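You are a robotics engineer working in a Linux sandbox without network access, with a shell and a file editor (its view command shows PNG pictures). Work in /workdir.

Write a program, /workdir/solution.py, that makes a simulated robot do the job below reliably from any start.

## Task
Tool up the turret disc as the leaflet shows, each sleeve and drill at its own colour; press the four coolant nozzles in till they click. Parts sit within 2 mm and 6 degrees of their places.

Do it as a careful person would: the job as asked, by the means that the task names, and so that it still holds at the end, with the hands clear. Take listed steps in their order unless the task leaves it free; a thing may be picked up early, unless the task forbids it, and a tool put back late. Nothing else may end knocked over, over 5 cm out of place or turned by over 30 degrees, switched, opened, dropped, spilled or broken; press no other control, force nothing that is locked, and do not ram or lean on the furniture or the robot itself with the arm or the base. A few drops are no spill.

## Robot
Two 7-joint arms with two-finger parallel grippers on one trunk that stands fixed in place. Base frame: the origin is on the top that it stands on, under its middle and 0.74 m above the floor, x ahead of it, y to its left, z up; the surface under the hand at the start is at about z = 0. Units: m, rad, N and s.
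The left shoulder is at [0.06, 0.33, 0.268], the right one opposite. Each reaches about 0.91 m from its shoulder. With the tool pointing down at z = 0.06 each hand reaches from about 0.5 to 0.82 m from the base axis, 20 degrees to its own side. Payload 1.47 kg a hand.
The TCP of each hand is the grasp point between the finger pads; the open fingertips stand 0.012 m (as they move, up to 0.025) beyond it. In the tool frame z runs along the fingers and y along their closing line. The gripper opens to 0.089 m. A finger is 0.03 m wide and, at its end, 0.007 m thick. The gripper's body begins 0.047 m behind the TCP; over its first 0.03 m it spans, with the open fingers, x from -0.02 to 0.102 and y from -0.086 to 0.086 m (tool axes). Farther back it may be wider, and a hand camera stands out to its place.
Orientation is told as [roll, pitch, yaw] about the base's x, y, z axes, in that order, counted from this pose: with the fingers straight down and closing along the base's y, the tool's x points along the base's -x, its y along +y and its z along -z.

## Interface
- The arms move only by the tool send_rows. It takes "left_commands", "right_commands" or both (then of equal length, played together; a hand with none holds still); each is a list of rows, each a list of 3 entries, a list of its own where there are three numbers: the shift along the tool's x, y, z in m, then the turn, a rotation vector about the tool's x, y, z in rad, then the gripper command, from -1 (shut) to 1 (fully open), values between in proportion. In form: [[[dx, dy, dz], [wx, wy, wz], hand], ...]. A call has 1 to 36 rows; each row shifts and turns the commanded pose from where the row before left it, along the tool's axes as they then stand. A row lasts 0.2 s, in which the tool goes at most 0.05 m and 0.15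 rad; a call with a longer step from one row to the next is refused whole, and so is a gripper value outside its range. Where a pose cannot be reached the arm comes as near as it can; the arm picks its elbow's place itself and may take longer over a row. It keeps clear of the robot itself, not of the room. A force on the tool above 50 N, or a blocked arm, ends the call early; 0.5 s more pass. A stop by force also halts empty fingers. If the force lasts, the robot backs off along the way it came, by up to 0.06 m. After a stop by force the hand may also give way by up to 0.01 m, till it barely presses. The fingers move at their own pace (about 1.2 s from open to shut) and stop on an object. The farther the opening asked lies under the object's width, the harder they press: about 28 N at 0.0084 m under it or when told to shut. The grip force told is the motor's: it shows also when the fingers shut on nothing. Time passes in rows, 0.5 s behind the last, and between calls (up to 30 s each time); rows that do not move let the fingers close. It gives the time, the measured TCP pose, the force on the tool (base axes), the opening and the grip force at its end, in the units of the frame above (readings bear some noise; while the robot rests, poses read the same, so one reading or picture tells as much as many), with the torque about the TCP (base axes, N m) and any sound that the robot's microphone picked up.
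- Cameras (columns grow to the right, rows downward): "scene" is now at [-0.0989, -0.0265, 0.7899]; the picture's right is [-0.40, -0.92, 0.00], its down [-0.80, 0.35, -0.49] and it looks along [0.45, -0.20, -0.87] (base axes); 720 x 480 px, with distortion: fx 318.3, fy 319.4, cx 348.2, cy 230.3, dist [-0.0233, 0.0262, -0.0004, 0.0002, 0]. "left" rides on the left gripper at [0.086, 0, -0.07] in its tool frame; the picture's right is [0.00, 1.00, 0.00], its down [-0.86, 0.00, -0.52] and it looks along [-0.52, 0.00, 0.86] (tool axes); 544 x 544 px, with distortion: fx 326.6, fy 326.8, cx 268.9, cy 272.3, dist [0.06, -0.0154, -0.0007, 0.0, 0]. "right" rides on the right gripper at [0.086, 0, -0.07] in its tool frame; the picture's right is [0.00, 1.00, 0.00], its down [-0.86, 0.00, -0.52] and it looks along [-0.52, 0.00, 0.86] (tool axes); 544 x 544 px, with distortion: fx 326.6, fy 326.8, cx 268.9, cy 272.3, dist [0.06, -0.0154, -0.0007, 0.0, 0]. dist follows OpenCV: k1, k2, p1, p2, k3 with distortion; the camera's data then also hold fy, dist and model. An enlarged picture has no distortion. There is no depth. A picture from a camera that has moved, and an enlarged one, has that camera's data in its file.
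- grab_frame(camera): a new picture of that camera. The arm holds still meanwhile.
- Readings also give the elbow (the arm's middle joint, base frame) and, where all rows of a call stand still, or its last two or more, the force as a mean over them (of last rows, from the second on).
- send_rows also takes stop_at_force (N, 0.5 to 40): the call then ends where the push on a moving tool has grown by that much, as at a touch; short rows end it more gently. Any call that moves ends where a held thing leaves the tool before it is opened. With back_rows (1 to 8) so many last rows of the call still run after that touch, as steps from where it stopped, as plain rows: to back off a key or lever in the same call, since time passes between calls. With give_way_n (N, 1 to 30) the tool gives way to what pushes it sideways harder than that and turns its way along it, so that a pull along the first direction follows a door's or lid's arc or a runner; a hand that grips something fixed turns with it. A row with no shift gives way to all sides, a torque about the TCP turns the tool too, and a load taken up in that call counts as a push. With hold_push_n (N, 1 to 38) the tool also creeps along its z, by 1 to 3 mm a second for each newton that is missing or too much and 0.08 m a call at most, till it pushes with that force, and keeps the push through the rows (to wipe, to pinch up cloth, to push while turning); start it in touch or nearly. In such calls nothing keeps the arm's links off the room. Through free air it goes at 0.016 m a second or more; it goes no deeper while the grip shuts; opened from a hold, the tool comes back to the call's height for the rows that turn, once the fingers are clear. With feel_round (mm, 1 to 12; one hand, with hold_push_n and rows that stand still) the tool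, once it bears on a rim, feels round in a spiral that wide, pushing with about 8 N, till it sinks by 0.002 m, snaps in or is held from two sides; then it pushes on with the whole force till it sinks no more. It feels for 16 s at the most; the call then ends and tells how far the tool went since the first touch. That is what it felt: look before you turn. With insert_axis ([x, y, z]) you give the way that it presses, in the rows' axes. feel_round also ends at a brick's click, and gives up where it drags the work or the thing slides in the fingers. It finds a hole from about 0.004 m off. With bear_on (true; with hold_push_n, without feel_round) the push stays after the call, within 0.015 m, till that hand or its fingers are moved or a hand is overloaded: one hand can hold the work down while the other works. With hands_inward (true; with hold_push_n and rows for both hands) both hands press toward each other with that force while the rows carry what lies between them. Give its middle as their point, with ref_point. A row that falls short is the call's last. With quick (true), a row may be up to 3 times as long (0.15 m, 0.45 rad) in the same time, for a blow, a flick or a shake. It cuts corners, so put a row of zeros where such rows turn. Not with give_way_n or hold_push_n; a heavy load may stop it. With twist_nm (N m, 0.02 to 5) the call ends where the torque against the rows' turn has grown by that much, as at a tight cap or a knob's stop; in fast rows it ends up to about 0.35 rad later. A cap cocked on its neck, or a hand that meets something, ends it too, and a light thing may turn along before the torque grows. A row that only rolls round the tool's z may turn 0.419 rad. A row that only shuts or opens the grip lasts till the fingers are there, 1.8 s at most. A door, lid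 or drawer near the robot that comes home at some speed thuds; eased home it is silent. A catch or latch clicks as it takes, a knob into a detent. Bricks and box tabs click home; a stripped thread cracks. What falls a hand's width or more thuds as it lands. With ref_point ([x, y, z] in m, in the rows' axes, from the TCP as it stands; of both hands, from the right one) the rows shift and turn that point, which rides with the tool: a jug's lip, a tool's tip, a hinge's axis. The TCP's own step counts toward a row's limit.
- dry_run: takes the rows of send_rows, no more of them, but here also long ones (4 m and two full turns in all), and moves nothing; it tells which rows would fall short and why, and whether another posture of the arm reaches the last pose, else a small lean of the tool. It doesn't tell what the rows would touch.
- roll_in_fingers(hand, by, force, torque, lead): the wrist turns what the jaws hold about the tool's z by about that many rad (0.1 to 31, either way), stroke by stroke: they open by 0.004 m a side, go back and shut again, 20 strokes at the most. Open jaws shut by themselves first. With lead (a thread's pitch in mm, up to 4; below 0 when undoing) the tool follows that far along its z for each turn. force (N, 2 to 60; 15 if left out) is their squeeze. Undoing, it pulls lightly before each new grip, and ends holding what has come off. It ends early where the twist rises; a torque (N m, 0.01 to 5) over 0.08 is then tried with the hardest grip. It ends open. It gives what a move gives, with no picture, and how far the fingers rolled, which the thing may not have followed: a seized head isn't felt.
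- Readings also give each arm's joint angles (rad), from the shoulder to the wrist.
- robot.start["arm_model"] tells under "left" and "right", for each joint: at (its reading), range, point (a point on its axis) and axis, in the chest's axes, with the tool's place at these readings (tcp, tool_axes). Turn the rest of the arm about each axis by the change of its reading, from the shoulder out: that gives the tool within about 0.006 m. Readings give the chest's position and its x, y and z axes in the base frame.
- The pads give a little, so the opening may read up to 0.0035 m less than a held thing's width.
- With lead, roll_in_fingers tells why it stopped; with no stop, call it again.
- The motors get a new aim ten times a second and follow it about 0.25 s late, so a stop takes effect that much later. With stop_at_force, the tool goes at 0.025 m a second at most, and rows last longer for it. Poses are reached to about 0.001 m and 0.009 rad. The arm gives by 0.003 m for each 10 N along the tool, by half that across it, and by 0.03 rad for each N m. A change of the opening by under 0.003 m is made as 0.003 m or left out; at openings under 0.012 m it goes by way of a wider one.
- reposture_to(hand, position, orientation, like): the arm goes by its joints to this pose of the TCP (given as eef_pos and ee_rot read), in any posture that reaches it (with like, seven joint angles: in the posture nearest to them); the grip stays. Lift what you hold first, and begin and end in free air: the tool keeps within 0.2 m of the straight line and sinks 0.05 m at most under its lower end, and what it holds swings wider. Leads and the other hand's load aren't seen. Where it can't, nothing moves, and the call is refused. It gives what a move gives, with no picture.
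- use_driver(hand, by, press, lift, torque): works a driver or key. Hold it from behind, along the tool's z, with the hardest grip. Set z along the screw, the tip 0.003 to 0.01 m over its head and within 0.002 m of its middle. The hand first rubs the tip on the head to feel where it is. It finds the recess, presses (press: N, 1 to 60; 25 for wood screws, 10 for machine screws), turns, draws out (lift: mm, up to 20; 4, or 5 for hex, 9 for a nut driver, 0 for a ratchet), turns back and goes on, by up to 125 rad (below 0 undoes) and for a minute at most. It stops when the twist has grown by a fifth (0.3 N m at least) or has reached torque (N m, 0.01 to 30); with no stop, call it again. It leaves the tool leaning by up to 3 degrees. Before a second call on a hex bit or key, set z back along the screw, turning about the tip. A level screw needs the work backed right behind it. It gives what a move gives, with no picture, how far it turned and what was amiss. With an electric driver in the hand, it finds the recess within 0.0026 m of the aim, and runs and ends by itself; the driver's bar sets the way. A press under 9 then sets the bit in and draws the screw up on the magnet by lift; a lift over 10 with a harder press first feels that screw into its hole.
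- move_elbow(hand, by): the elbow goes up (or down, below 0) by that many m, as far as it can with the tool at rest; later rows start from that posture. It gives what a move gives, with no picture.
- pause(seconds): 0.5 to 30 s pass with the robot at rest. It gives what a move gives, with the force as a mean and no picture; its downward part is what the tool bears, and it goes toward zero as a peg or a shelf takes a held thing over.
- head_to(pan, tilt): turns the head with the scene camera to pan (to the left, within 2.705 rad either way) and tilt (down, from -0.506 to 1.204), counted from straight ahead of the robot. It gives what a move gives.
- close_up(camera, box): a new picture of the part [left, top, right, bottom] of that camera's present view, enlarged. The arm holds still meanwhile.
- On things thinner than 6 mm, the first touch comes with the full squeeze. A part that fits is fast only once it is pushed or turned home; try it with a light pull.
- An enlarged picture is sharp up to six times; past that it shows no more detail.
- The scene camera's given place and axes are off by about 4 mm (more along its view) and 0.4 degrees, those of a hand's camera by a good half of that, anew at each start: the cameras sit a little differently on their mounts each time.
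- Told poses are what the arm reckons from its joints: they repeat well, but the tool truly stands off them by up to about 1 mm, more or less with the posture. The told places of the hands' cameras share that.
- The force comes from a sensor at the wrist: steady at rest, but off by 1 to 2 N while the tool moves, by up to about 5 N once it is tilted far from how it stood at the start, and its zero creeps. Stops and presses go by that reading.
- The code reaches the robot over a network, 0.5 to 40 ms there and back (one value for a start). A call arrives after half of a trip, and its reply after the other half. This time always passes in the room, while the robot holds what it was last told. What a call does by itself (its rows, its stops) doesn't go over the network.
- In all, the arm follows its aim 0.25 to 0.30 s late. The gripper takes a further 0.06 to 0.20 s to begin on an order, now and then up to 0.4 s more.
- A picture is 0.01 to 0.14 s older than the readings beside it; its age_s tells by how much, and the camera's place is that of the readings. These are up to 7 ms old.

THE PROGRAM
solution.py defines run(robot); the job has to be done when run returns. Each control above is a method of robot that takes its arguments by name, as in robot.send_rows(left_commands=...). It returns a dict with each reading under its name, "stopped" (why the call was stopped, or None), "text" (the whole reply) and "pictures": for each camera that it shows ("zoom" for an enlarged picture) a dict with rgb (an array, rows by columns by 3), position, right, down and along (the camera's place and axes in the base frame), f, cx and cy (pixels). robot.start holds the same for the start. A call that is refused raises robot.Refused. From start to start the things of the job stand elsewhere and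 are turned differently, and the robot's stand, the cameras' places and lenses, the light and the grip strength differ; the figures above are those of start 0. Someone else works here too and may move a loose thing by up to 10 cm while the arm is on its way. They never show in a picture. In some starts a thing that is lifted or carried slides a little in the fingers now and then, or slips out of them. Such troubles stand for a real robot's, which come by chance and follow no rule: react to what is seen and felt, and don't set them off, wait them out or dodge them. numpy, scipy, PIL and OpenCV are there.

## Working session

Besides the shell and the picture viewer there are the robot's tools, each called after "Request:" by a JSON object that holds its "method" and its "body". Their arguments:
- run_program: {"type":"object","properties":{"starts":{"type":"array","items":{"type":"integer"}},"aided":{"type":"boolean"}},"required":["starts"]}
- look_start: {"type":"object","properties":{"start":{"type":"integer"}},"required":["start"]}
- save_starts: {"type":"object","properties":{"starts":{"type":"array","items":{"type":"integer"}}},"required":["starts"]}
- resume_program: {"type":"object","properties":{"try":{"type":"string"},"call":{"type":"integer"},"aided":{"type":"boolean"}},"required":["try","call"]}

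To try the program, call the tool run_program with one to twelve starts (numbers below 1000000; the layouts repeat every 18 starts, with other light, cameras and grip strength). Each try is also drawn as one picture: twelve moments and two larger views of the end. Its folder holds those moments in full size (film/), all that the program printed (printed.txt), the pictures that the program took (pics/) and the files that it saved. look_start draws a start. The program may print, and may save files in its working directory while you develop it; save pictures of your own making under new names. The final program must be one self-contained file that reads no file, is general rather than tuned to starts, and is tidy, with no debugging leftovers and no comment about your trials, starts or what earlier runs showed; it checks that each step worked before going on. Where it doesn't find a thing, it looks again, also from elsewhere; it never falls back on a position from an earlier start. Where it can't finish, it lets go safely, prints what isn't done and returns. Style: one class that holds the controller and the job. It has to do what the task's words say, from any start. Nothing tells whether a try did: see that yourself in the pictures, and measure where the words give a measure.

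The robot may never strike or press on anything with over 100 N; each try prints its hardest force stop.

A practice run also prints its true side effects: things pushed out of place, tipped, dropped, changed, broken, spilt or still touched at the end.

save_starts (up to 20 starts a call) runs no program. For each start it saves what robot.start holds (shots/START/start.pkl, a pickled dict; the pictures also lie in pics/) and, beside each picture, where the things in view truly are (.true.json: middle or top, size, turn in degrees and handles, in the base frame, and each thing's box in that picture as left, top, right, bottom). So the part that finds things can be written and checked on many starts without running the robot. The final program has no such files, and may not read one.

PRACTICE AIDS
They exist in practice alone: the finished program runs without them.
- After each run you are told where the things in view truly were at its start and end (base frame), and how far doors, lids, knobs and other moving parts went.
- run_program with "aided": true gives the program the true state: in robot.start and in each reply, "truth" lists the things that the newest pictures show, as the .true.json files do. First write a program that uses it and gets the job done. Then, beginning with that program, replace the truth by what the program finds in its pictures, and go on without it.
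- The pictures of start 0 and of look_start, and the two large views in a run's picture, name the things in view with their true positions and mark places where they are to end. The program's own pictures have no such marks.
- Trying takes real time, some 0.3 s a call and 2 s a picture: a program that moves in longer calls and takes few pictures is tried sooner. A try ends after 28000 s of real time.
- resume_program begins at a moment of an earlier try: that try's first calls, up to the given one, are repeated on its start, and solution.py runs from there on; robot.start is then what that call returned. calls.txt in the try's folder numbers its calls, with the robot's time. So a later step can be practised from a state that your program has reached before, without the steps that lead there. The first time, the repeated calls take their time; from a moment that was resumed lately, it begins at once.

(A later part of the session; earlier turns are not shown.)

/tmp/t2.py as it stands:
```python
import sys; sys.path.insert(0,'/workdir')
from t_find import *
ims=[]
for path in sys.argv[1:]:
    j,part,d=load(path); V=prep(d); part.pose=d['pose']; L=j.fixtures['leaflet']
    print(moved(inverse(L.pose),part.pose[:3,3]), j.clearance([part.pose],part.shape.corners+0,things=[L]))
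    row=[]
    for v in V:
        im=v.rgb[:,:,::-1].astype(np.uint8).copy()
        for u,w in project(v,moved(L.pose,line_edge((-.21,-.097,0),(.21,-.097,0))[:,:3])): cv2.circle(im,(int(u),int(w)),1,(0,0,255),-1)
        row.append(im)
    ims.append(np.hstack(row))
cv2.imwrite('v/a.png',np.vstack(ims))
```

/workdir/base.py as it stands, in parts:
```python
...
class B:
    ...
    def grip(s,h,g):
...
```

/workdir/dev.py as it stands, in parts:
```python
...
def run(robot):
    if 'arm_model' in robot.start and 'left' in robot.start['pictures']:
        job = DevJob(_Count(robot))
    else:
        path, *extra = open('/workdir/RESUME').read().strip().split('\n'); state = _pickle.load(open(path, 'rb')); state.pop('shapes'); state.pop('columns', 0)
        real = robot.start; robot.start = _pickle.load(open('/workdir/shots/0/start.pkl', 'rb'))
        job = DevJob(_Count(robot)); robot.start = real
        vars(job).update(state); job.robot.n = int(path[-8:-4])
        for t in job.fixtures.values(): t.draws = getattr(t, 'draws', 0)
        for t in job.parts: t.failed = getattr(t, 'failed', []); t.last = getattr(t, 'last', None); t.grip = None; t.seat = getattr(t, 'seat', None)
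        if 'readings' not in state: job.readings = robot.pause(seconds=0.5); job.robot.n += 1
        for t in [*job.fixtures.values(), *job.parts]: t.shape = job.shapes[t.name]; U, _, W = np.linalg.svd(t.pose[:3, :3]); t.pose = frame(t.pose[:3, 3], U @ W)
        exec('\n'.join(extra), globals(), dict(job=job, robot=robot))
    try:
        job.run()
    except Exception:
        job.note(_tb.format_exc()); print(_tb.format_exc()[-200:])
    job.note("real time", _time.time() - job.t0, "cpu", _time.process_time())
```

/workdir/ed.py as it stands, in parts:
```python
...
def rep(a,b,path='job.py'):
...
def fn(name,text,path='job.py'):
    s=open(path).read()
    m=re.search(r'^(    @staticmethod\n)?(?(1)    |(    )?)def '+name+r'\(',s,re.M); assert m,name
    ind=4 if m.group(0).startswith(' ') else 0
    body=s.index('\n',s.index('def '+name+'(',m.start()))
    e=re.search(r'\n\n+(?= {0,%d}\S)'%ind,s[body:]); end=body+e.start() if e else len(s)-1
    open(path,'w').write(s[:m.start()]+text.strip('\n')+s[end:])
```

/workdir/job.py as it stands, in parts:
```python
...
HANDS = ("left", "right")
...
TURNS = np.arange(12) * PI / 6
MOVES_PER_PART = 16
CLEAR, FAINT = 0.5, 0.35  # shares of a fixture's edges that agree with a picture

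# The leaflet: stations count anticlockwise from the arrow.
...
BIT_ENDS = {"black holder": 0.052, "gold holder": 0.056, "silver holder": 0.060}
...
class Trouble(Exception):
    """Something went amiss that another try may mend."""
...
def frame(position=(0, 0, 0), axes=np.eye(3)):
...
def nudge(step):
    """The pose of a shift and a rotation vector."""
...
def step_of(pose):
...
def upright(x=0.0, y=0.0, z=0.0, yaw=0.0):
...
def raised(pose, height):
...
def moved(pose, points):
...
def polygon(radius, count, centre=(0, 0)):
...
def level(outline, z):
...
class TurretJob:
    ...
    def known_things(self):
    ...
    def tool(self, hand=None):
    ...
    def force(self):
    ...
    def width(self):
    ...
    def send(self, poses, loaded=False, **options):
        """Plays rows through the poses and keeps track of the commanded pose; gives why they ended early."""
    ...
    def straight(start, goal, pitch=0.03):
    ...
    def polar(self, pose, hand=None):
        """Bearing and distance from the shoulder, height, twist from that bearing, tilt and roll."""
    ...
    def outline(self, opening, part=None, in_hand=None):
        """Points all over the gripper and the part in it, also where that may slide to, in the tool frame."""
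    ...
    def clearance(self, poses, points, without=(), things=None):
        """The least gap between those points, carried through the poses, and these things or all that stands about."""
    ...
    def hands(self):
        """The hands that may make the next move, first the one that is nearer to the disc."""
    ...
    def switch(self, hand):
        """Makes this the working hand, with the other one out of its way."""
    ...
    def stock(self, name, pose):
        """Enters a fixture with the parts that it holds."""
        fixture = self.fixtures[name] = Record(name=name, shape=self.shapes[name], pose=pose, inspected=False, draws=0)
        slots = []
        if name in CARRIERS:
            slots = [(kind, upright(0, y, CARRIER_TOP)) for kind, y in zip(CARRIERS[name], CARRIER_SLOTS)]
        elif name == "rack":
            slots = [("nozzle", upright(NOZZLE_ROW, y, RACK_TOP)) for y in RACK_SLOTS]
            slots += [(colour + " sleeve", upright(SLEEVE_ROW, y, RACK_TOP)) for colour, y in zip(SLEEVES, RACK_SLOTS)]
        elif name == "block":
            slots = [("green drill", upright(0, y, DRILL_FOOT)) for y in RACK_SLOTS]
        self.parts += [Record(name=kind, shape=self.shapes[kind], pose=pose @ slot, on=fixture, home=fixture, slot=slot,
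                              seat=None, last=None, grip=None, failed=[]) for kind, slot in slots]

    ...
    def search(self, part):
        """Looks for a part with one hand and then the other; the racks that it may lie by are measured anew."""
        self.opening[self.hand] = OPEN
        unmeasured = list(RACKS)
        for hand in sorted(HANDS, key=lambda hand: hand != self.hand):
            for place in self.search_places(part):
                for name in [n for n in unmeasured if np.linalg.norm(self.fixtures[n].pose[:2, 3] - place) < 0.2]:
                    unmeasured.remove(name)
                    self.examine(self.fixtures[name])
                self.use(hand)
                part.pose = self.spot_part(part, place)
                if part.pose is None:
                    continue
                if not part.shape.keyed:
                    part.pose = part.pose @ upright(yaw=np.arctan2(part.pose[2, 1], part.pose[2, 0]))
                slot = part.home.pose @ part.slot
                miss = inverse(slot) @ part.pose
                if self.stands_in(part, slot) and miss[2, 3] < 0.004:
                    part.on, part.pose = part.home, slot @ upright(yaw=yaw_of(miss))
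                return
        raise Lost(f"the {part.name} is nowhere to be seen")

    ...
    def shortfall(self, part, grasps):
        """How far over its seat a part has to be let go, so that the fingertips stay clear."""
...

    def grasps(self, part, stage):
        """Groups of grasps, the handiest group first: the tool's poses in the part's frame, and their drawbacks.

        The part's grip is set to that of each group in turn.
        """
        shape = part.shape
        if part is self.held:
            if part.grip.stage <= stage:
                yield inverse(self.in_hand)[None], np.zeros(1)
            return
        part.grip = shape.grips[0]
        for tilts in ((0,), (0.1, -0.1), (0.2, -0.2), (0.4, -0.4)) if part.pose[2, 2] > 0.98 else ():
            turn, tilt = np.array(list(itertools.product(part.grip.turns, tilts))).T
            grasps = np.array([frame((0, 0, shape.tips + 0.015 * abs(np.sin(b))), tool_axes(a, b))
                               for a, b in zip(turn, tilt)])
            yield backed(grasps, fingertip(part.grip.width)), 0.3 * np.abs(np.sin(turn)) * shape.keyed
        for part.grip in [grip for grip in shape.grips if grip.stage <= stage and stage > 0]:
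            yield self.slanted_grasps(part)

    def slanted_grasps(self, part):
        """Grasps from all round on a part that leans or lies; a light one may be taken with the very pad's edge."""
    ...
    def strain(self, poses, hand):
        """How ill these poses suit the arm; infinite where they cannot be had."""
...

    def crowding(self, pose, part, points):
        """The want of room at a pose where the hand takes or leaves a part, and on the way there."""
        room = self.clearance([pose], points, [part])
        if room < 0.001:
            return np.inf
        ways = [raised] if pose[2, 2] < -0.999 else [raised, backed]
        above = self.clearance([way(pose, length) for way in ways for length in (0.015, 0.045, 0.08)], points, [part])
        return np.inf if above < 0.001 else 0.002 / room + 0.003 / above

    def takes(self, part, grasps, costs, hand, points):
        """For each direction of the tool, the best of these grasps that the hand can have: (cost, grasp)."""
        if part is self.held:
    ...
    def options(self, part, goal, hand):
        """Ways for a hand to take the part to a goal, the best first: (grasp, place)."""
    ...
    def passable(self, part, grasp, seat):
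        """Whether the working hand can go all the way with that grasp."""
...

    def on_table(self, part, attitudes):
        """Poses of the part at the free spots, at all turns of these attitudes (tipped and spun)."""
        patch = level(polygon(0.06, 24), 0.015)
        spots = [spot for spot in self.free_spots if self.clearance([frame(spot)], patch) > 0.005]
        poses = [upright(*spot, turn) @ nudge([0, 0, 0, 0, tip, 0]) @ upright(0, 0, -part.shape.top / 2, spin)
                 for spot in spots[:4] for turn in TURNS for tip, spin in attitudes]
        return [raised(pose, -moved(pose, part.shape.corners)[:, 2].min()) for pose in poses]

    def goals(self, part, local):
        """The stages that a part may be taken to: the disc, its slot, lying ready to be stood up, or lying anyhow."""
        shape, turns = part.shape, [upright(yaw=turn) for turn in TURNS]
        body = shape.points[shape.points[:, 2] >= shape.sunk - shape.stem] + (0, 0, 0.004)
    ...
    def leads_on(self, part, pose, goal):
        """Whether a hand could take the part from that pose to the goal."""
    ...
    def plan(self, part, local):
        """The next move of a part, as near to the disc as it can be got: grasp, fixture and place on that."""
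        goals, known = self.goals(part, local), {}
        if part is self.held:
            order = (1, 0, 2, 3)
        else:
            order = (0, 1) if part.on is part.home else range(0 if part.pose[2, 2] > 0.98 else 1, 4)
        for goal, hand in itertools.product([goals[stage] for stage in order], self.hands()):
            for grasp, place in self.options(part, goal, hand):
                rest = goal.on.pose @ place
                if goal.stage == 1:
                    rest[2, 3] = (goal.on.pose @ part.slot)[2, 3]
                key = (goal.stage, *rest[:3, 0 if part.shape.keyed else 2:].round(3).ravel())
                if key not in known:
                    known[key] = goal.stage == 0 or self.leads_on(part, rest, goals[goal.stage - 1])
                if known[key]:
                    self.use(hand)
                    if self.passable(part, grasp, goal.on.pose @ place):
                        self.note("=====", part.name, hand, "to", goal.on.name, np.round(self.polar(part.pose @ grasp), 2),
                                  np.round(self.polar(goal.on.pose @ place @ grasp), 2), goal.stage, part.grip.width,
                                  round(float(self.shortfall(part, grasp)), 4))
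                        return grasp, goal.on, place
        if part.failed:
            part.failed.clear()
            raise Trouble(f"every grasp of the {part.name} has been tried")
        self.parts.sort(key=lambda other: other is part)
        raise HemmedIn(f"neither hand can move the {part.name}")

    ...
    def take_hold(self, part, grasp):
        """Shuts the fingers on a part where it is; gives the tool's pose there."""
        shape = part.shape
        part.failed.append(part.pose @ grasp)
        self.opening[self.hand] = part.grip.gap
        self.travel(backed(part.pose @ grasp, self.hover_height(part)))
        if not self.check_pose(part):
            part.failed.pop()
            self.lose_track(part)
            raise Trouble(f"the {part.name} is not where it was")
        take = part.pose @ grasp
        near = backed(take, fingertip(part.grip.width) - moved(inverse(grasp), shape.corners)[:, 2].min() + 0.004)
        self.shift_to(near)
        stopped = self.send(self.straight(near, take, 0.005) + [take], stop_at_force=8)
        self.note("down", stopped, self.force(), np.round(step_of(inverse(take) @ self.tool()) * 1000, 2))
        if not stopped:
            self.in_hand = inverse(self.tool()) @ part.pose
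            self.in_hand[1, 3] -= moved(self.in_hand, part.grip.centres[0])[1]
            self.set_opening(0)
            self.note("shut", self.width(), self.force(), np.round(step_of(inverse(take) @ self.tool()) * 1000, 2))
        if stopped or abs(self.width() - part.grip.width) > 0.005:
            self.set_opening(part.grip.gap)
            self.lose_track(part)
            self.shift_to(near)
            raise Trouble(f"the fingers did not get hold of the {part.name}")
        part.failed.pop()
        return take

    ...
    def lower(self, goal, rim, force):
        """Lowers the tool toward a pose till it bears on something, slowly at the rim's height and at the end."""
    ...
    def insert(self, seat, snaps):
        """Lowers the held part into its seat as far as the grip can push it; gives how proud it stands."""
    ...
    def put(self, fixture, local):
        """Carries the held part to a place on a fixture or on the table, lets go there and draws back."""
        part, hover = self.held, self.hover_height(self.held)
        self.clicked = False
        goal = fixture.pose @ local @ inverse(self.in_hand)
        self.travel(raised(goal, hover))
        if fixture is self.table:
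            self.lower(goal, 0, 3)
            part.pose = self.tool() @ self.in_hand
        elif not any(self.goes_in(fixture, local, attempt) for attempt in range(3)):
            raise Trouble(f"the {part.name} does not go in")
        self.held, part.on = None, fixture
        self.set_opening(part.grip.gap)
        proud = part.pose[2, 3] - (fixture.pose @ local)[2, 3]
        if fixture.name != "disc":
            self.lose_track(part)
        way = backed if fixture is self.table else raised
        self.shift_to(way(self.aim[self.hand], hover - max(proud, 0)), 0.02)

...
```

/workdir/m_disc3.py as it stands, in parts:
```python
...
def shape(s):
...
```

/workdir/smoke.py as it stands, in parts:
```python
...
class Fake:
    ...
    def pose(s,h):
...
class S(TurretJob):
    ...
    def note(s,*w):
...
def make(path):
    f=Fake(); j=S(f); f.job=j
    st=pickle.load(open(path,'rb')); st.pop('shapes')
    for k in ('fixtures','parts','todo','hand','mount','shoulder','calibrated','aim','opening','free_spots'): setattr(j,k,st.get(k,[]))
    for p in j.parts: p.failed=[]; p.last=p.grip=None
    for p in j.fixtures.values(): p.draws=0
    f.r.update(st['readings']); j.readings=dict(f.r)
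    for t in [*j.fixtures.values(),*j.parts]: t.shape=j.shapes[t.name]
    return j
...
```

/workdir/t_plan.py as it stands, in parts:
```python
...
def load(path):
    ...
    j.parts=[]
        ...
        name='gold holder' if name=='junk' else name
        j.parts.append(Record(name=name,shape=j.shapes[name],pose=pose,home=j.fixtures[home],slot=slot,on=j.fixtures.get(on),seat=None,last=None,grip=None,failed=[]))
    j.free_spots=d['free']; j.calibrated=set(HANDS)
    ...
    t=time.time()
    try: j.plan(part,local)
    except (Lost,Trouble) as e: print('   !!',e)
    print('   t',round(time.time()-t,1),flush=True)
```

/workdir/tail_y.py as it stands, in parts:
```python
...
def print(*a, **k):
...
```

```bash
cd /workdir && cat > /tmp/t3.py <<'EOF'
import sys; sys.path.insert(0,'/workdir')
from t_plan import *
for path in ('runs/033_start6/search_105.pkl',):
    j,part,d=load(path); part.pose=d['pose']; j.hand='left'; j.switch('right')
    local=next(l for st in j.todo for n,l in st if n==part.name); goals=j.goals(part,local)
    for g,p in j.options(part,goals[1],'right'):
        rest=goals[1].on.pose@p; rest[2,3]=(part.home.pose@part.slot)[2,3]
        print(part.grip.width,round(g[2,2],2),j.polar(part.pose@g),j.polar(goals[1].on.pose@p@g),j.leads_on(part,rest,goals[0]),j.passable(part,g,goals[1].on.pose@p))
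    part.grip=part.shape.grips[0]; g,dr=j.slanted_grasps(part)
    pts=np.vstack([j.outline(part.grip.gap), j.outline(part.grip.width)]); short=j.shortfall(part,g)
    takes=j.takes(part,g,dr+50*short,'right',pts); goal=goals[1]
    for c,x in takes:
        if x[2,2]<-0.4: print(round(x[2,2],2),j.shortfall(part,x).round(3),[(round(float(j.strain(goal.on.pose@p@x,'right')),1),round(float(j.clearance([goal.on.pose@p@x],pts,[part])),3),j.crowding(goal.on.pose@p@x,part,pts)<99) for p in raised(goal.places,j.shortfall(part,x))])
EOF
python3 /tmp/t3.py | cut -c1-220
```

```text
0.016 -0.89 [-1.239  0.428  0.076  1.769  1.102  0.001] [ 0.94   0.441  0.071  4.481 -0.471 -0.   ] True True
0.016 -0.95 [-1.233  0.428  0.073  1.762  1.259  0.001] [ 0.692  0.429  0.07   1.588 -0.314  0.   ] True True
0.016 -0.89 [-1.239  0.428  0.076  1.769  1.102  0.001] [ 0.861  0.482  0.071  3.513 -0.471 -0.   ] True True
0.016 -0.95 [-1.233  0.428  0.073  1.762  1.259  0.001] [ 0.935  0.44   0.07   4.487 -0.314 -0.   ] True True
0.016 -0.95 [-1.233  0.428  0.073  1.762  1.259  0.001] [ 0.86   0.48   0.07   3.515 -0.314 -0.   ] True True
0.016 -0.89 [-1.239  0.428  0.076  1.769  1.102  0.001] [ 0.911  0.466  0.071  3.987 -0.471 -0.   ] True True
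-0.45 0.001 [(0.9, -0.015, False), (0.9, -0.015, False), (inf, -0.033, False), (inf, -0.033, False), (0.9, -0.015, False), (inf, -0.015, False)]
-0.45 0.008 [(0.9, -0.001, False), (0.9, -0.006, False), (inf, -0.018, False), (inf, -0.018, False), (0.9, -0.018, False), (inf, -0.01, False)]
-0.59 0.004 [(0.5, -0.017, False), (0.5, -0.01, False), (inf, -0.035, False), (inf, -0.035, False), (0.5, -0.01, False), (1.7, -0.017, False)]
-0.71 0.006 [(0.3, -0.009, False), (0.3, -0.009, False), (inf, -0.034, False), (inf, -0.034, False), (0.3, -0.006, False), (0.3, -0.009, False)]
-0.81 0.005 [(0.1, -0.001, False), (0.1, -0.005, False), (inf, -0.025, False), (inf, -0.025, False), (0.1, -0.005, False), (0.1, -0.005, False)]
```

```bash
cd /workdir && cat > /tmp/e7.py <<'EOF'
import sys; sys.path.insert(0,'/workdir')
from ed import *
rep('''        for part.grip in [grip for grip in shape.grips if grip.stage <= stage and stage > 0]:
            yield self.slanted_grasps(part)
''','''        for part.grip in [grip for grip in shape.grips if stage >= max(grip.stage, self.righting_stage(part))]:
            yield self.slanted_grasps(part)
''')
rep('''    def grasps(self, part, stage):''','''    @staticmethod
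    def righting_stage(part):
        """Where a fallen part is stood up: in its slot, or on the disc if flat sides set it square in the jaws."""
        return 0 if part.name in BIT_ENDS else 1

    def grasps(self, part, stage):''')
rep('''        if part is self.held:
            order = (1, 0, 2, 3)
        else:
            order = (0, 1) if part.on is part.home else range(0 if part.pose[2, 2] > 0.98 else 1, 4)
''','''        onward = {1: goals[0], 2: goals[self.righting_stage(part)], 3: goals[2]}
        order = (1, 0, 2, 3) if part is self.held else (0, 1) if part.on is part.home else (0, 1, 2, 3)
''')
rep("self.leads_on(part, rest, goals[goal.stage - 1])","self.leads_on(part, rest, onward[goal.stage])")
EOF
python3 /tmp/e7.py; python3 t_plan.py runs/033_start6/search_087.pkl runs/033_start6/search_097.pkl runs/033_start6/search_105.pkl runs/033_start6/search_195.pkl runs/033_start6/search_294.pkl runs/033_start14/search_1205.pkl; ./build; python3 all18.py 0.002 1 | tail -3
```

```text
runs/033_start6/search_087.pkl gold holder up -0.0 [ 0.464 -0.094  0.02 ] free 4
===== gold holder right to gold carrier [0.58 0.47 0.08 1.68 0.94 0.  ] [ 0.91  0.47  0.07  3.98 -0.63 -0.  ] 1 0.016 0.0085
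   t 1.1
runs/033_start6/search_097.pkl gold holder up -1.0 [ 0.185 -0.743  0.024] free 4
===== gold holder right to table [-1.3   0.43  0.03  4.46  1.1  -0.01] [ 1.41  0.44  0.03  4.35 -0.47 -0.  ] 2 0.046 0.027
   t 4.3
runs/033_start6/search_105.pkl gold holder up -0.0 [ 0.178 -0.748  0.02 ] free 4
===== gold holder right to disc [-1.23  0.43  0.03  1.76  0.79  0.  ] [ 0.64  0.36  0.1   4.07 -0.79 -0.  ] 0 0.046 0.0009
   t 0.7
runs/033_start6/search_195.pkl black holder up -1.0 [ 0.233 -0.495  0.024] free 4
===== black holder right to table [-0.72  0.24  0.03  1.15 -0.   -0.01] [1.39 0.44 0.03 1.23 0.   0.  ] 3 0.046 0.0235
   t 23.9
runs/033_start6/search_294.pkl boring holder up -0.0 [ 0.5   -0.075  0.022] free 4
===== boring holder right to table [ 0.55  0.53  0.04  3.63 -0.31 -0.02] [-1.17  0.45  0.04  4.31 -0.31 -0.  ] 2 0.02 0.0477
   t 15.8
runs/033_start14/search_1205.pkl blue drill up 0.01 [0.654 0.159 0.006] free 10
===== blue drill left to table [-0.4   0.67  0.03  5.3  -0.01 -0.  ] [-1.7   0.53  0.03  5.37  0.   -0.  ] 2 0.012 0.0
   t 7.3
1
     draw aside boring holder orange carrier -0.0020721841380013095 [ 0.008 -0.006] 0.007836371458740443
```

Request:
{"method": "resume_program", "body": {"try": "034_start37", "call": 197}}

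```text
start 37: the program ran to its end; ended at 348 s after 21 calls; force stops 0; side effects: none; picture: runs/037_start37/film.png
truly, at the start (base frame, m): black roughing holder middle [0.435, -0.278, 0.035], turned -47.0 degrees; silver finishing holder middle [0.142, -0.012, 0.035], turned 122.0 degrees; gold threading holder middle [0.248, 0.052, 0.035], turned 122.0 degrees; orange blanking stopper middle [0.515, -0.182, 0.036], turned -47.0 degrees; boring holder middle [0.203, 0.007, 0.041], turned 122.0 degrees; boring holder middle [0.308, 0.073, 0.041], turned 122.0 degrees; boring holder middle [0.381, -0.311, 0.041], turned -47.0 degrees; boring holder middle [0.472, -0.227, 0.041], turned -47.0 degrees; green reducing sleeve middle [0.646, -0.304, 0.023], turned -36.0 degrees; machine reamer middle [0.02, 0.114, 0.063], turned -47.0 degrees; red reducing sleeve middle [0.679, -0.259, 0.023], turned -36.0 degrees; spotting drill middle [0.062, 0.152, 0.049], turned -47.0 degrees; yellow reducing sleeve middle [0.712, -0.214, 0.023], turned -36.0 degrees; core drill middle [0.103, 0.19, 0.054], turned -47.0 degrees; blue reducing sleeve middle [0.613, -0.349, 0.023], turned -36.0 degrees; stub drill middle [0.144, 0.228, 0.059], turned -47.0 degrees
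truly, at the end (base frame, m): black roughing holder middle [0.438, -0.281, 0.035], turned -49.0 degrees; silver finishing holder middle [0.142, -0.012, 0.035], turned 122.0 degrees; gold threading holder middle [0.248, 0.052, 0.035], turned 122.0 degrees; orange blanking stopper middle [0.521, -0.187, 0.036], turned -49.0 degrees; boring holder middle [0.203, 0.007, 0.041], turned 122.0 degrees; boring holder middle [0.308, 0.073, 0.041], turned 122.0 degrees; boring holder middle [0.383, -0.312, 0.041], turned -49.0 degrees; boring holder middle [0.478, -0.231, 0.041], turned -47.0 degrees; green reducing sleeve middle [0.646, -0.304, 0.023], turned -36.0 degrees; machine reamer middle [0.02, 0.114, 0.063], turned -47.0 degrees; red reducing sleeve middle [0.679, -0.259, 0.023], turned -36.0 degrees; spotting drill middle [0.062, 0.152, 0.049], turned -47.0 degrees; core drill middle [0.103, 0.19, 0.054], turned -47.0 degrees; blue reducing sleeve middle [0.613, -0.349, 0.023], turned -36.0 degrees; stub drill middle [0.144, 0.228, 0.059], turned -47.0 degrees; coolant nozzle middle [0.536, -0.062, 0.008], turned 38.0 degrees
Stopped, as neither hand can move the nozzle. Not done: nozzle.
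```

```bash
cd /workdir && cat runs/037_start37/log.txt | cut -c1-170; python3 /tmp/t2.py runs/037_start37/search_*.pkl | head -3
```

```text
[284s c201 v40] respot orange carrier [-0.008 -0.004  0.002 -0.     0.     0.   ]
[284s c202 v41] fit orange carrier 1661 0.78 [ 0.04  0.01  0.18  0.26  4.28 -0.7 ]
[284s c203 v42] fit orange carrier 1661 0.77 [ 7.97  3.92 -1.36 -0.02  4.76 -1.34]
[296s c209 v44] spotted nozzle [ 0.507 -0.086  0.05 ] 0.42 0.82 [ 0.542 -0.069  0.006 -0.649 -1.451 -0.777]
[334s c215 v46] confirmed 0.37 0.77 [ 0.541 -0.069  0.006 -0.666 -1.48  -0.771] 0.0
[348s c218 v46] real time 69.91834664344788 cpu 34.384913664
[ 0.12  -0.108  0.006] -0.00094234368556197
```

```bash
cd /workdir && cat > /tmp/e8.py <<'EOF'
import sys; sys.path.insert(0,'/workdir')
from ed import *
fn('crowding','''
    def crowding(self, pose, part, points):
        """The want of room at a pose where the hand takes or leaves a part, and on the way there."""
        room = self.clearance([pose], points, [part]) + part.graze
        if room < 0.001:
            return np.inf
        ways = [raised] if pose[2, 2] < -0.999 else [raised, backed]
        poses = [way(pose, length) for way in ways for length in (0.015, 0.045, 0.08)]
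        above = self.clearance(poses, points, [part]) + part.graze
        return np.inf if above < 0.001 else 0.002 / room + 0.003 / above
''')
rep("seat=None, last=None, grip=None, failed=[]) for kind","seat=None, last=None, grip=None, failed=[], graze=0.0) for kind")
rep('''        if part.failed:
            part.failed.clear()
            raise Trouble(f"every grasp of the {part.name} has been tried")
''','''        if part.failed or not part.graze:
            part.failed, part.graze = [], GRAZE
            raise Trouble(f"no untried grasp of the {part.name} has room")
''')
rep('''MOVES_PER_PART = 16
''','''MOVES_PER_PART = 16
GRAZE = 0.003  # room that may be wanting for a grasp under the force guard, where there is no better one
''')
rep('''        stopped = self.send(self.straight(near, take, 0.005) + [take], stop_at_force=8)
        self.note("down", stopped, self.force(), np.round(step_of(inverse(take) @ self.tool()) * 1000, 2))
        if not stopped:''','''        stopped = self.send(self.straight(near, take, 0.005) + [take], stop_at_force=8)
        self.note("down", stopped, self.force(), np.round(step_of(inverse(take) @ self.tool()) * 1000, 2))
        blocked = stopped and np.linalg.norm((self.tool() - take)[:3, 3]) > 0.0025
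        if not blocked:''')
rep("        if stopped or abs(self.width() - part.grip.width) > 0.005:","        if blocked or abs(self.width() - part.grip.width) > 0.005:")
rep("t.grip = None; t.seat","t.grip = None; t.graze = 0; t.seat",'dev.py')
rep("grip=None,failed=[]))","grip=None,failed=[],graze=0))",'t_plan.py')
rep("    try: j.plan(part,local)\n    except (Lost,Trouble) as e: print('   !!',e)","    for _ in range(2):\n        try: j.plan(part,local); break\n        except (Lost,Trouble) as e: print('   !!',e)",'t_plan.py')
rep("p.failed=[]; p.last","p.failed=[]; p.graze=0; p.last",'smoke.py')
EOF
python3 /tmp/e8.py; python3 t_plan.py runs/037_start37/search_046.pkl; ./build; python3 all18.py 0.002 1 | tail -3
```

```text
runs/037_start37/search_046.pkl nozzle up 0.0 [ 0.541 -0.069  0.006] free 6
   !! no untried grasp of the nozzle has room
===== nozzle left to table [-0.7   0.61  0.03  1.36  0.16  0.  ] [-1.19  0.85  0.03  3.28  0.68  0.  ] 2 0.033 0.0
   t 4.9
1
     draw aside boring holder orange carrier -0.0020721841380013095 [ 0.008 -0.006] 0.007836371458740443
```

Request:
{"method": "resume_program", "body": {"try": "034_start37", "call": 197}}

```text
start 37: the program ran to its end; ended at 1125 s after 391 calls; force stops 0; side effects: none; picture: runs/038_start37/film.png
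truly, at the start (base frame, m): black roughing holder middle [0.435, -0.278, 0.035], turned -47.0 degrees; silver finishing holder middle [0.142, -0.012, 0.035], turned 122.0 degrees; gold threading holder middle [0.248, 0.052, 0.035], turned 122.0 degrees; orange blanking stopper middle [0.515, -0.182, 0.036], turned -47.0 degrees; boring holder middle [0.203, 0.007, 0.041], turned 122.0 degrees; boring holder middle [0.308, 0.073, 0.041], turned 122.0 degrees; boring holder middle [0.381, -0.311, 0.041], turned -47.0 degrees; boring holder middle [0.472, -0.227, 0.041], turned -47.0 degrees; green reducing sleeve middle [0.646, -0.304, 0.023], turned -36.0 degrees; machine reamer middle [0.02, 0.114, 0.063], turned -47.0 degrees; red reducing sleeve middle [0.679, -0.259, 0.023], turned -36.0 degrees; spotting drill middle [0.062, 0.152, 0.049], turned -47.0 degrees; yellow reducing sleeve middle [0.712, -0.214, 0.023], turned -36.0 degrees; core drill middle [0.103, 0.19, 0.054], turned -47.0 degrees; blue reducing sleeve middle [0.613, -0.349, 0.023], turned -36.0 degrees; stub drill middle [0.144, 0.228, 0.059], turned -47.0 degrees
truly, at the end (base frame, m): black roughing holder middle [0.438, -0.281, 0.035], turned -49.0 degrees; silver finishing holder middle [0.142, -0.012, 0.035], turned 122.0 degrees; gold threading holder middle [0.248, 0.052, 0.035], turned 122.0 degrees; orange blanking stopper middle [0.521, -0.187, 0.036], turned -49.0 degrees; boring holder middle [0.203, 0.007, 0.041], turned 122.0 degrees; boring holder middle [0.308, 0.073, 0.041], turned 122.0 degrees; boring holder middle [0.383, -0.312, 0.041], turned -49.0 degrees; boring holder middle [0.478, -0.231, 0.041], turned -47.0 degrees; green reducing sleeve middle [0.646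, -0.304, 0.023], turned -36.0 degrees; machine reamer middle [0.02, 0.114, 0.063], turned -47.0 degrees; red reducing sleeve middle [0.679, -0.259, 0.023], turned -36.0 degrees; spotting drill middle [0.062, 0.152, 0.049], turned -47.0 degrees; core drill middle [0.103, 0.19, 0.054], turned -47.0 degrees; blue reducing sleeve middle [0.613, -0.349, 0.023], turned -36.0 degrees; stub drill middle [0.144, 0.228, 0.059], turned -47.0 degrees; coolant nozzle middle [0.279, -0.12, 0.088], turned 1.0 degrees
Trying again, as no untried grasp of the nozzle has room.
Trying again, as the fingers did not get hold of the nozzle.
```

```bash
cd /workdir && grep -v "fit \|press \|respot" runs/038_start37/log.txt | cut -c1-170
```

```text
[296s c209 v44] spotted nozzle [ 0.507 -0.086  0.05 ] 0.11 0.47 [ 0.534 -0.007  0.063 -0.448 -1.756 -0.504]
[332s c215 v46] confirmed 0.01 0.37 [ 0.537 -0.006  0.071 -0.528 -2.226 -0.294] -0.64
[351s c226 v51] spotted nozzle [ 0.752 -0.244  0.05 ] -0.0 0.0 [ 0.507 -0.086  0.138  0.     0.     0.   ]
[370s c232 v53] spotted nozzle [ 0.422 -0.086  0.11 ] -0.0 0.16 [ 0.509 -0.08   0.133  0.138 -0.354 -0.002]
[405s c238 v55] spotted nozzle [ 0.507 -0.171  0.05 ] 0.36 0.76 [ 0.542 -0.069  0.006 -0.388 -1.561 -1.041]
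[435s c244 v57] confirmed 0.38 0.78 [ 0.541 -0.069  0.007 -0.399 -1.627 -1.039] -0.0
[435s c244 v57] TROUBLE no untried grasp of the nozzle has room
[496s c278 v68] calibrated 8 [ 0.71  2.27 -3.67  1.71  4.18 -1.02 -0.64  1.82 -0.34 -0.29  0.17  3.66] 0.25
[496s c279 v68] ===== nozzle left to table [-0.7   0.61  0.03  1.36  0.16 -0.  ] [-1.19  0.85  0.03  3.28  0.68  0.  ] 2 0.033 0.0
[503s c284 v69] down None [ 0.1  0.4 -0.1] [-0.23 -0.33 -0.16  1.66  1.85 -0.46]
[504s c285 v69] shut 0.0327 [0.2 0.3 0.1] [-0.16 -0.4  -0.25  1.66  1.85 -0.46]
[515s c289 v69] lower stopped in row 16 (l [-0.5  0.4 -0.4] [-0.02 -0.47  0.   -3.91 -5.53  0.77]
[580s c325 v78] spotted nozzle [ 0.386 -0.284  0.05 ] -0.0 0.28 [ 0.403 -0.298  0.12  -1.968  1.81  -0.848]
[593s c349 v80] spotted nozzle [ 0.301 -0.284  0.05 ] -0.0 0.0 [ 0.386 -0.454  0.007  0.002 -1.627  0.81 ]
[610s c356 v82] spotted nozzle [ 0.471 -0.284  0.05 ] -0.0 0.21 [ 0.503 -0.314  0.099 -0.768  2.272 -0.632]
[635s c365 v85] spotted nozzle [ 0.386 -0.199  0.11 ] 0.01 0.37 [ 0.34  -0.151  0.09   1.048 -1.838  0.641]
[667s c375 v87] spotted nozzle [ 0.301 -0.199  0.11 ] -0.0 0.0 [ 0.386 -0.454  0.007  0.002 -1.627  0.81 ]
[689s c377 v87] unwound [0.251, 1.023, 1.777, 1.414, -1.042, 1.822, -1.7] [1.197, -0.22, 0.0, 1.721, 0.0, 1.641, -2.142] None
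[699s c383 v89] spotted nozzle [ 0.471 -0.199  0.05 ] -0.0 0.0 [ 0.386 -0.454  0.007  0.002 -1.627  0.81 ]
[733s c392 v91] spotted nozzle [ 0.386 -0.454  0.05 ] 0.4 0.8 [ 0.386 -0.453  0.007  0.005 -1.633  0.811]
[744s c398 v93] confirmed 0.38 0.74 [ 0.385 -0.453  0.007 -0.009 -1.657  0.799] -0.03
[744s c399 v93] ===== nozzle right to table [-0.36  0.35  0.03  4.01  0.03 -0.  ] [-0.36  0.35  0.03  4.03  0.   -0.  ] 2 0.015 0.0177
[760s c404 v94] down None [ 0.  -0.2 -0.5] [-0.22  0.67 -0.16 -2.92 -3.94  0.33]
[761s c405 v94] shut 0.0147 [ 0.2 -0.2 -0.4] [-0.22  0.67 -0.06 -2.92 -3.94  0.33]
[768s c409 v94] lower stopped in row 16 (r [ 0.1 -0.1 -0.2] [-0.5   0.85  1.   -0.07  0.93  3.68]
[783s c417 v96] spotted nozzle [ 0.386 -0.456  0.05 ] 0.41 0.81 [ 0.386 -0.454  0.007  0.414 -1.544  0.409]
[794s c423 v98] confirmed 0.37 0.74 [ 0.386 -0.454  0.007  0.413 -1.544  0.404] -0.01
[794s c424 v98] ===== nozzle right to table [-0.36  0.35  0.03  4.02  0.01 -0.  ] [-0.36  0.35  0.03  4.03  0.   -0.  ] 2 0.015 0.0177
[809s c429 v99] down None [ 0.2  0.3 -0.3] [-0.33  0.09 -0.08 -2.97 -0.79 -2.35]
[810s c430 v99] shut 0.0147 [ 0.3  0.2 -0.2] [-0.33  0.09  0.02 -2.97 -0.79 -2.35]
[818s c434 v99] lower stopped in row 16 (r [ 0.2  0.  -0.2] [ 0.18  0.28  0.42 -0.03 -1.2  -1.65]
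[832s c442 v101] spotted nozzle [ 0.386 -0.455  0.05 ] 0.42 0.83 [ 0.386 -0.455  0.008  0.419 -1.537  0.417]
[844s c448 v103] confirmed 0.38 0.74 [ 0.386 -0.455  0.007  0.42  -1.55   0.403] -0.02
[844s c449 v103] ===== nozzle right to table [-0.36  0.35  0.03  4.03  0.02 -0.  ] [-0.36  0.35  0.03  4.03  0.   -0.  ] 2 0.015 0.0177
[860s c454 v104] down None [-0.1  0.1 -0.3] [-0.03 -0.19  0.06 -1.99 -2.14 -1.52]
[861s c455 v104] shut 0.0147 [ 0.   0.1 -0.3] [-0.22 -0.06  0.05 -2.01 -2.15  0.48]
[868s c459 v104] lower stopped in row 16 (r [-0.2 -0.2  0. ] [-0.19 -0.02  0.48 -1.01 -1.86  1.52]
[882s c467 v106] spotted nozzle [ 0.386 -0.455  0.05 ] 0.39 0.79 [ 0.387 -0.454  0.007  0.416 -1.548  0.412]
[894s c473 v108] confirmed 0.38 0.75 [ 0.387 -0.454  0.007  0.407 -1.542  0.413] -0.01
[894s c474 v108] ===== nozzle right to table [-0.36  0.35  0.03  4.03  0.01 -0.  ] [-0.36  0.35  0.03  4.03  0.   -0.  ] 2 0.015 0.0177
[910s c479 v109] down None [ 0.1  0.  -0.3] [-0.25  0.01  0.81  2.01 -1.75 -1.61]
[912s c480 v109] shut 0.0 [-0.2 -0.1 -0.3] [ 0.01  0.16  0.41  0.01 -1.75 -1.62]
[914s c482 v109] TROUBLE the fingers did not get hold of the nozzle
[928s c489 v111] spotted nozzle [ 0.386 -0.454  0.05 ] 0.35 0.75 [ 0.341 -0.413  0.007 -0.551 -1.449 -0.039]
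[956s c495 v113] confirmed 0.4 0.8 [ 0.34  -0.413  0.007 -0.563 -1.471 -0.042] -0.0
[956s c496 v113] ===== nozzle right to table [-0.28  0.28  0.03  3.03 -0.15 -0.  ] [-0.43  0.47  0.03  2.   -0.16 -0.  ] 2 0.015 0.0059
[981s c501 v114] down None [ 0.  -0.1 -0.3] [ 0.61  0.12 -0.19  1.21  1.72 -5.19]
[982s c502 v114] shut 0.0147 [ 0.1 -0.2 -0.3] [ 0.63  0.12 -0.09  1.21  1.72 -5.19]
[991s c506 v114] lower stopped in row 16 (r [ 0.  -0.2 -0.2] [ 0.23 -0.09  0.19  1.67  0.34 -1.93]
[999s c510 v114] unwound [-2.459, -0.853, 1.761, 2.065, 1.031, 1.262, 0.374] [-0.45, -0.22, 0.0, 1.721, 0.002, 1.639, 1.117] None
[1009s c516 v116] spotted nozzle [ 0.485 -0.537  0.05 ] 0.44 0.84 [ 0.484 -0.537  0.007 -1.197 -1.199 -1.218]
[1020s c522 v118] confirmed 0.41 0.81 [ 0.484 -0.537  0.006 -1.219 -1.215 -1.211] -0.01
[1020s c523 v118] ===== nozzle right to rack [-0.41  0.46  0.02  1.97  1.11 -0.  ] [ 0.1   0.69  0.06  1.36 -0.47  0.  ] 1 0.015 0.0058
[1037s c529 v119] down None [-0.5  1.3  1.5] [-0.09 -0.44 -1.2   0.35  7.87  0.85]
[1038s c530 v119] shut 0.0147 [-1.  -0.3 -0.3] [ 0.81  0.07 -0.1   1.79 -1.12  2.69]
[1044s c535 v121] held 0.69 [ 0.  -0.1  1.7 -1.  -7.  -0.4]
[1048s c537 v121] lower None [-1.2 -0.3  3.9] [ 0.7  -0.31  1.57 -2.47 -0.64 -4.74]
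[1048s c537 v121] proud -1.7
[1074s c552 v126] ===== nozzle right to disc [ 0.12  0.7   0.05  5.54 -0.   -0.  ] [0.77 0.38 0.1  5.51 0.   0.  ] 0 0.015 0.0
[1082s c557 v127] down None [-0.3 -0.1 -0.6] [-0.15 -0.02  0.09  0.    2.   -2.78]
[1083s c558 v127] shut 0.0147 [-0.2 -0.1 -0.3] [-0.23  0.03 -0.01  0.    2.   -2.78]
[1090s c563 v129] held 0.74 [ 0.   0.1  0.5 -0.7 -3.7 -0. ]
[1093s c565 v129] lower stopped in row 6 (ri [ 0.5  0.  -1. ] [ 0.23  0.05 -5.57  2.66 -3.67 -0.43]
[1099s c571 v129] proud 0.8
[1105s c576 v129] lower stopped in row 6 (ri [ 0.  -0.2  0. ] [-0.73  0.14 -0.8  -2.   -2.   -1.02]
[1110s c581 v129] pushed True [ 0.26  1.14 -0.3  -2.   -2.   -2.02]
[1113s c584 v130] sits 0.92 [ -0.    0.1   0.1 -17.7  -8.7  -0. ]
[1118s c586 v130] unwound [-1.0, 0.775, 1.906, 2.409, -0.785, 1.182, -1.758] [0.798, -0.218, -0.021, 1.717, -0.009, 1.642, -2.138] None
[1125s c588 v130] real time 738.0295712947845 cpu 242.728916655
```

```bash
cd /workdir && cat > /tmp/e9.py <<'EOF'
import sys; sys.path.insert(0,'/workdir')
from ed import *
rep('''        for hand in sorted(HANDS, key=lambda hand: hand != self.hand):
            for place in self.search''','''        for hand in sorted(self.hands(), key=lambda hand: max(self.polar(part.last, hand)[1], 0.72)):
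            for place in self.search''')
fn('on_table','''
    def on_table(self, part, attitudes):
        """Poses of the part at the free spots, tipped and spun like this, pointing in ways not tried before."""
        patch = level(polygon(0.06, 24), 0.015)
        spots = [spot for spot in self.free_spots if self.clearance([frame(spot)], patch, [part]) > 0.005
                 and all(np.linalg.norm(spot - thing.pose[:3, 3]) > 0.07 for thing in self.known_things())]
        poses = [upright(*spot, turn) @ nudge([0, 0, 0, 0, tip, 0]) @ upright(0, 0, -part.shape.top / 2, spin)
                 for spot in spots[:4] or self.free_spots[:1] for turn in TURNS for tip, spin in attitudes]
        return [raised(pose, -moved(pose, part.shape.corners)[:, 2].min())
                for pose in poses if all(pose[:3, 2] @ axis < 0.95 for axis in part.laid)]
''')
rep("failed=[], graze=0.0) for kind, slot in slots]","failed=[], laid=[], graze=0.0) for kind, slot in slots]")
rep('''            self.lower(goal, 0, 3)
            part.pose = self.tool() @ self.in_hand
''','''            self.lower(goal, 0, 3)
            part.pose = self.tool() @ self.in_hand
            part.laid.append(local[:3, 2])
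''')
rep("t.graze = 0;","t.graze = 0; t.laid = [];",'dev.py')
rep("graze=0))","graze=0,laid=[]))",'t_plan.py')
rep("p.graze=0;","p.graze=0; p.laid=[];",'smoke.py')
rep("                 for spot in spots[:4] or self.free_spots[:1] for turn","                 for spot in spots[:4] for turn")
EOF
python3 /tmp/e9.py; grep -h "free" runs/034*/log.txt | cut -c1-250
```

```text
[26s c14 v4] free [[0.55, -0.58, 0.0], [0.43, 0.26, 0.0], [0.59, 0.22, 0.0], [0.43, -0.74, 0.0], [0.27, -0.74, 0.0]]
[25s c13 v4] free [[0.59, -0.5, 0.0], [0.15, -0.62, 0.0], [0.35, -0.74, 0.0], [0.23, -0.74, 0.0]]
[29s c15 v5] free [[0.52, -0.55, 0.0], [0.48, -0.67, 0.0], [0.36, 0.25, 0.0], [0.28, -0.71, 0.0], [0.48, 0.25, 0.0], [0.6, 0.21, 0.0], [0.16, -0.71, 0.0], [0.4, -0.75, 0.0]]
[25s c13 v4] free [[0.55, -0.53, 0.0], [0.11, -0.65, 0.0], [0.35, -0.77, 0.0], [0.59, 0.31, 0.0]]
[25s c13 v4] free [[0.51, -0.58, 0.0], [0.43, -0.7, 0.0]]
[24s c12 v4] free [[0.27, -0.58, 0.0], [0.15, -0.62, 0.0], [0.35, -0.7, 0.0], [0.23, -0.7, 0.0], [0.39, 0.3, 0.0]]
[25s c13 v4] free [[0.51, 0.02, 0.0], [0.55, 0.14, 0.0], [0.47, -0.62, 0.0], [0.39, -0.7, 0.0], [0.27, -0.74, 0.0]]
[66s c27 v10] free [[0.49, -0.41, 0.0], [0.37, -0.46, 0.0], [0.29, -0.54, 0.0], [0.48, -0.52, 0.0], [0.4, -0.6, 0.0], [0.51, -0.67, 0.0]]
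[28s c15 v5] free [[0.19, -0.62, 0.0], [0.19, -0.74, 0.0], [0.35, -0.78, 0.0]]
[26s c14 v4] free [[0.23, -0.58, 0.0], [0.55, 0.22, 0.0], [0.15, -0.66, 0.0], [0.27, -0.7, 0.0], [0.39, -0.74, 0.0], [0.43, 0.3, 0.0], [0.19, -0.78, 0.0]]
[24s c12 v4] free [[0.55, -0.46, 0.0], [0.15, -0.62, 0.0], [0.43, -0.74, 0.0], [0.19, -0.74, 0.0]]
[28s c14 v4] free [[0.55, -0.46, 0.0], [0.19, -0.62, 0.0], [0.47, 0.22, 0.0], [0.59, 0.22, 0.0], [0.31, -0.74, 0.0], [0.19, -0.74, 0.0], [0.39, 0.34, 0.0], [0.51, 0.34, 0.0]]
```

```bash
cd /workdir && cat > /tmp/e10.py <<'EOF'
import sys; sys.path.insert(0,'/workdir')
from ed import *
rep('''        patch = level(polygon(0.06, 24), 0.015)
        spots = [spot for spot in self.free_spots if self.clearance([frame(spot)], patch, [part]) > 0.005
                 and all(np.linalg.norm(spot - thing.pose[:3, 3]) > 0.07 for thing in self.known_things())]
''','''        patch = np.vstack([level(polygon(radius, 24), 0.012) for radius in np.linspace(0, 0.06, 5)])
        spots = [spot for spot in self.free_spots if self.clearance([frame(spot)], patch) > 0.005]
''')
EOF
python3 /tmp/e10.py; python3 t_plan.py runs/038_start37/search_093.pkl runs/033_start6/search_195.pkl; sed -i 's/^P_FOOL, P_NEAR, P_CARRY = .*/P_FOOL, P_NEAR, P_CARRY = 0.0, 0.1, 0.2/' tail_y.py; ./build tail_y.py; python3 all18.py 0.002 1 | tail -3
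```

```text
runs/038_start37/search_093.pkl nozzle up -0.03 [ 0.385 -0.453  0.007] free 6
===== nozzle right to table [-0.36  0.35  0.03  0.87 -0.03  0.  ] [-0.65  0.44  0.03  1.18  0.    0.  ] 2 0.015 0.0177
   t 5.8
runs/033_start6/search_195.pkl black holder up -1.0 [ 0.233 -0.495  0.024] free 4
===== black holder right to table [-0.72  0.24  0.03  1.15 -0.   -0.01] [1.39 0.44 0.03 1.23 0.   0.  ] 3 0.046 0.0235
   t 22.4
1
     draw aside boring holder orange carrier -0.0020721841380013095 [ 0.008 -0.006] 0.007836371458740443
```

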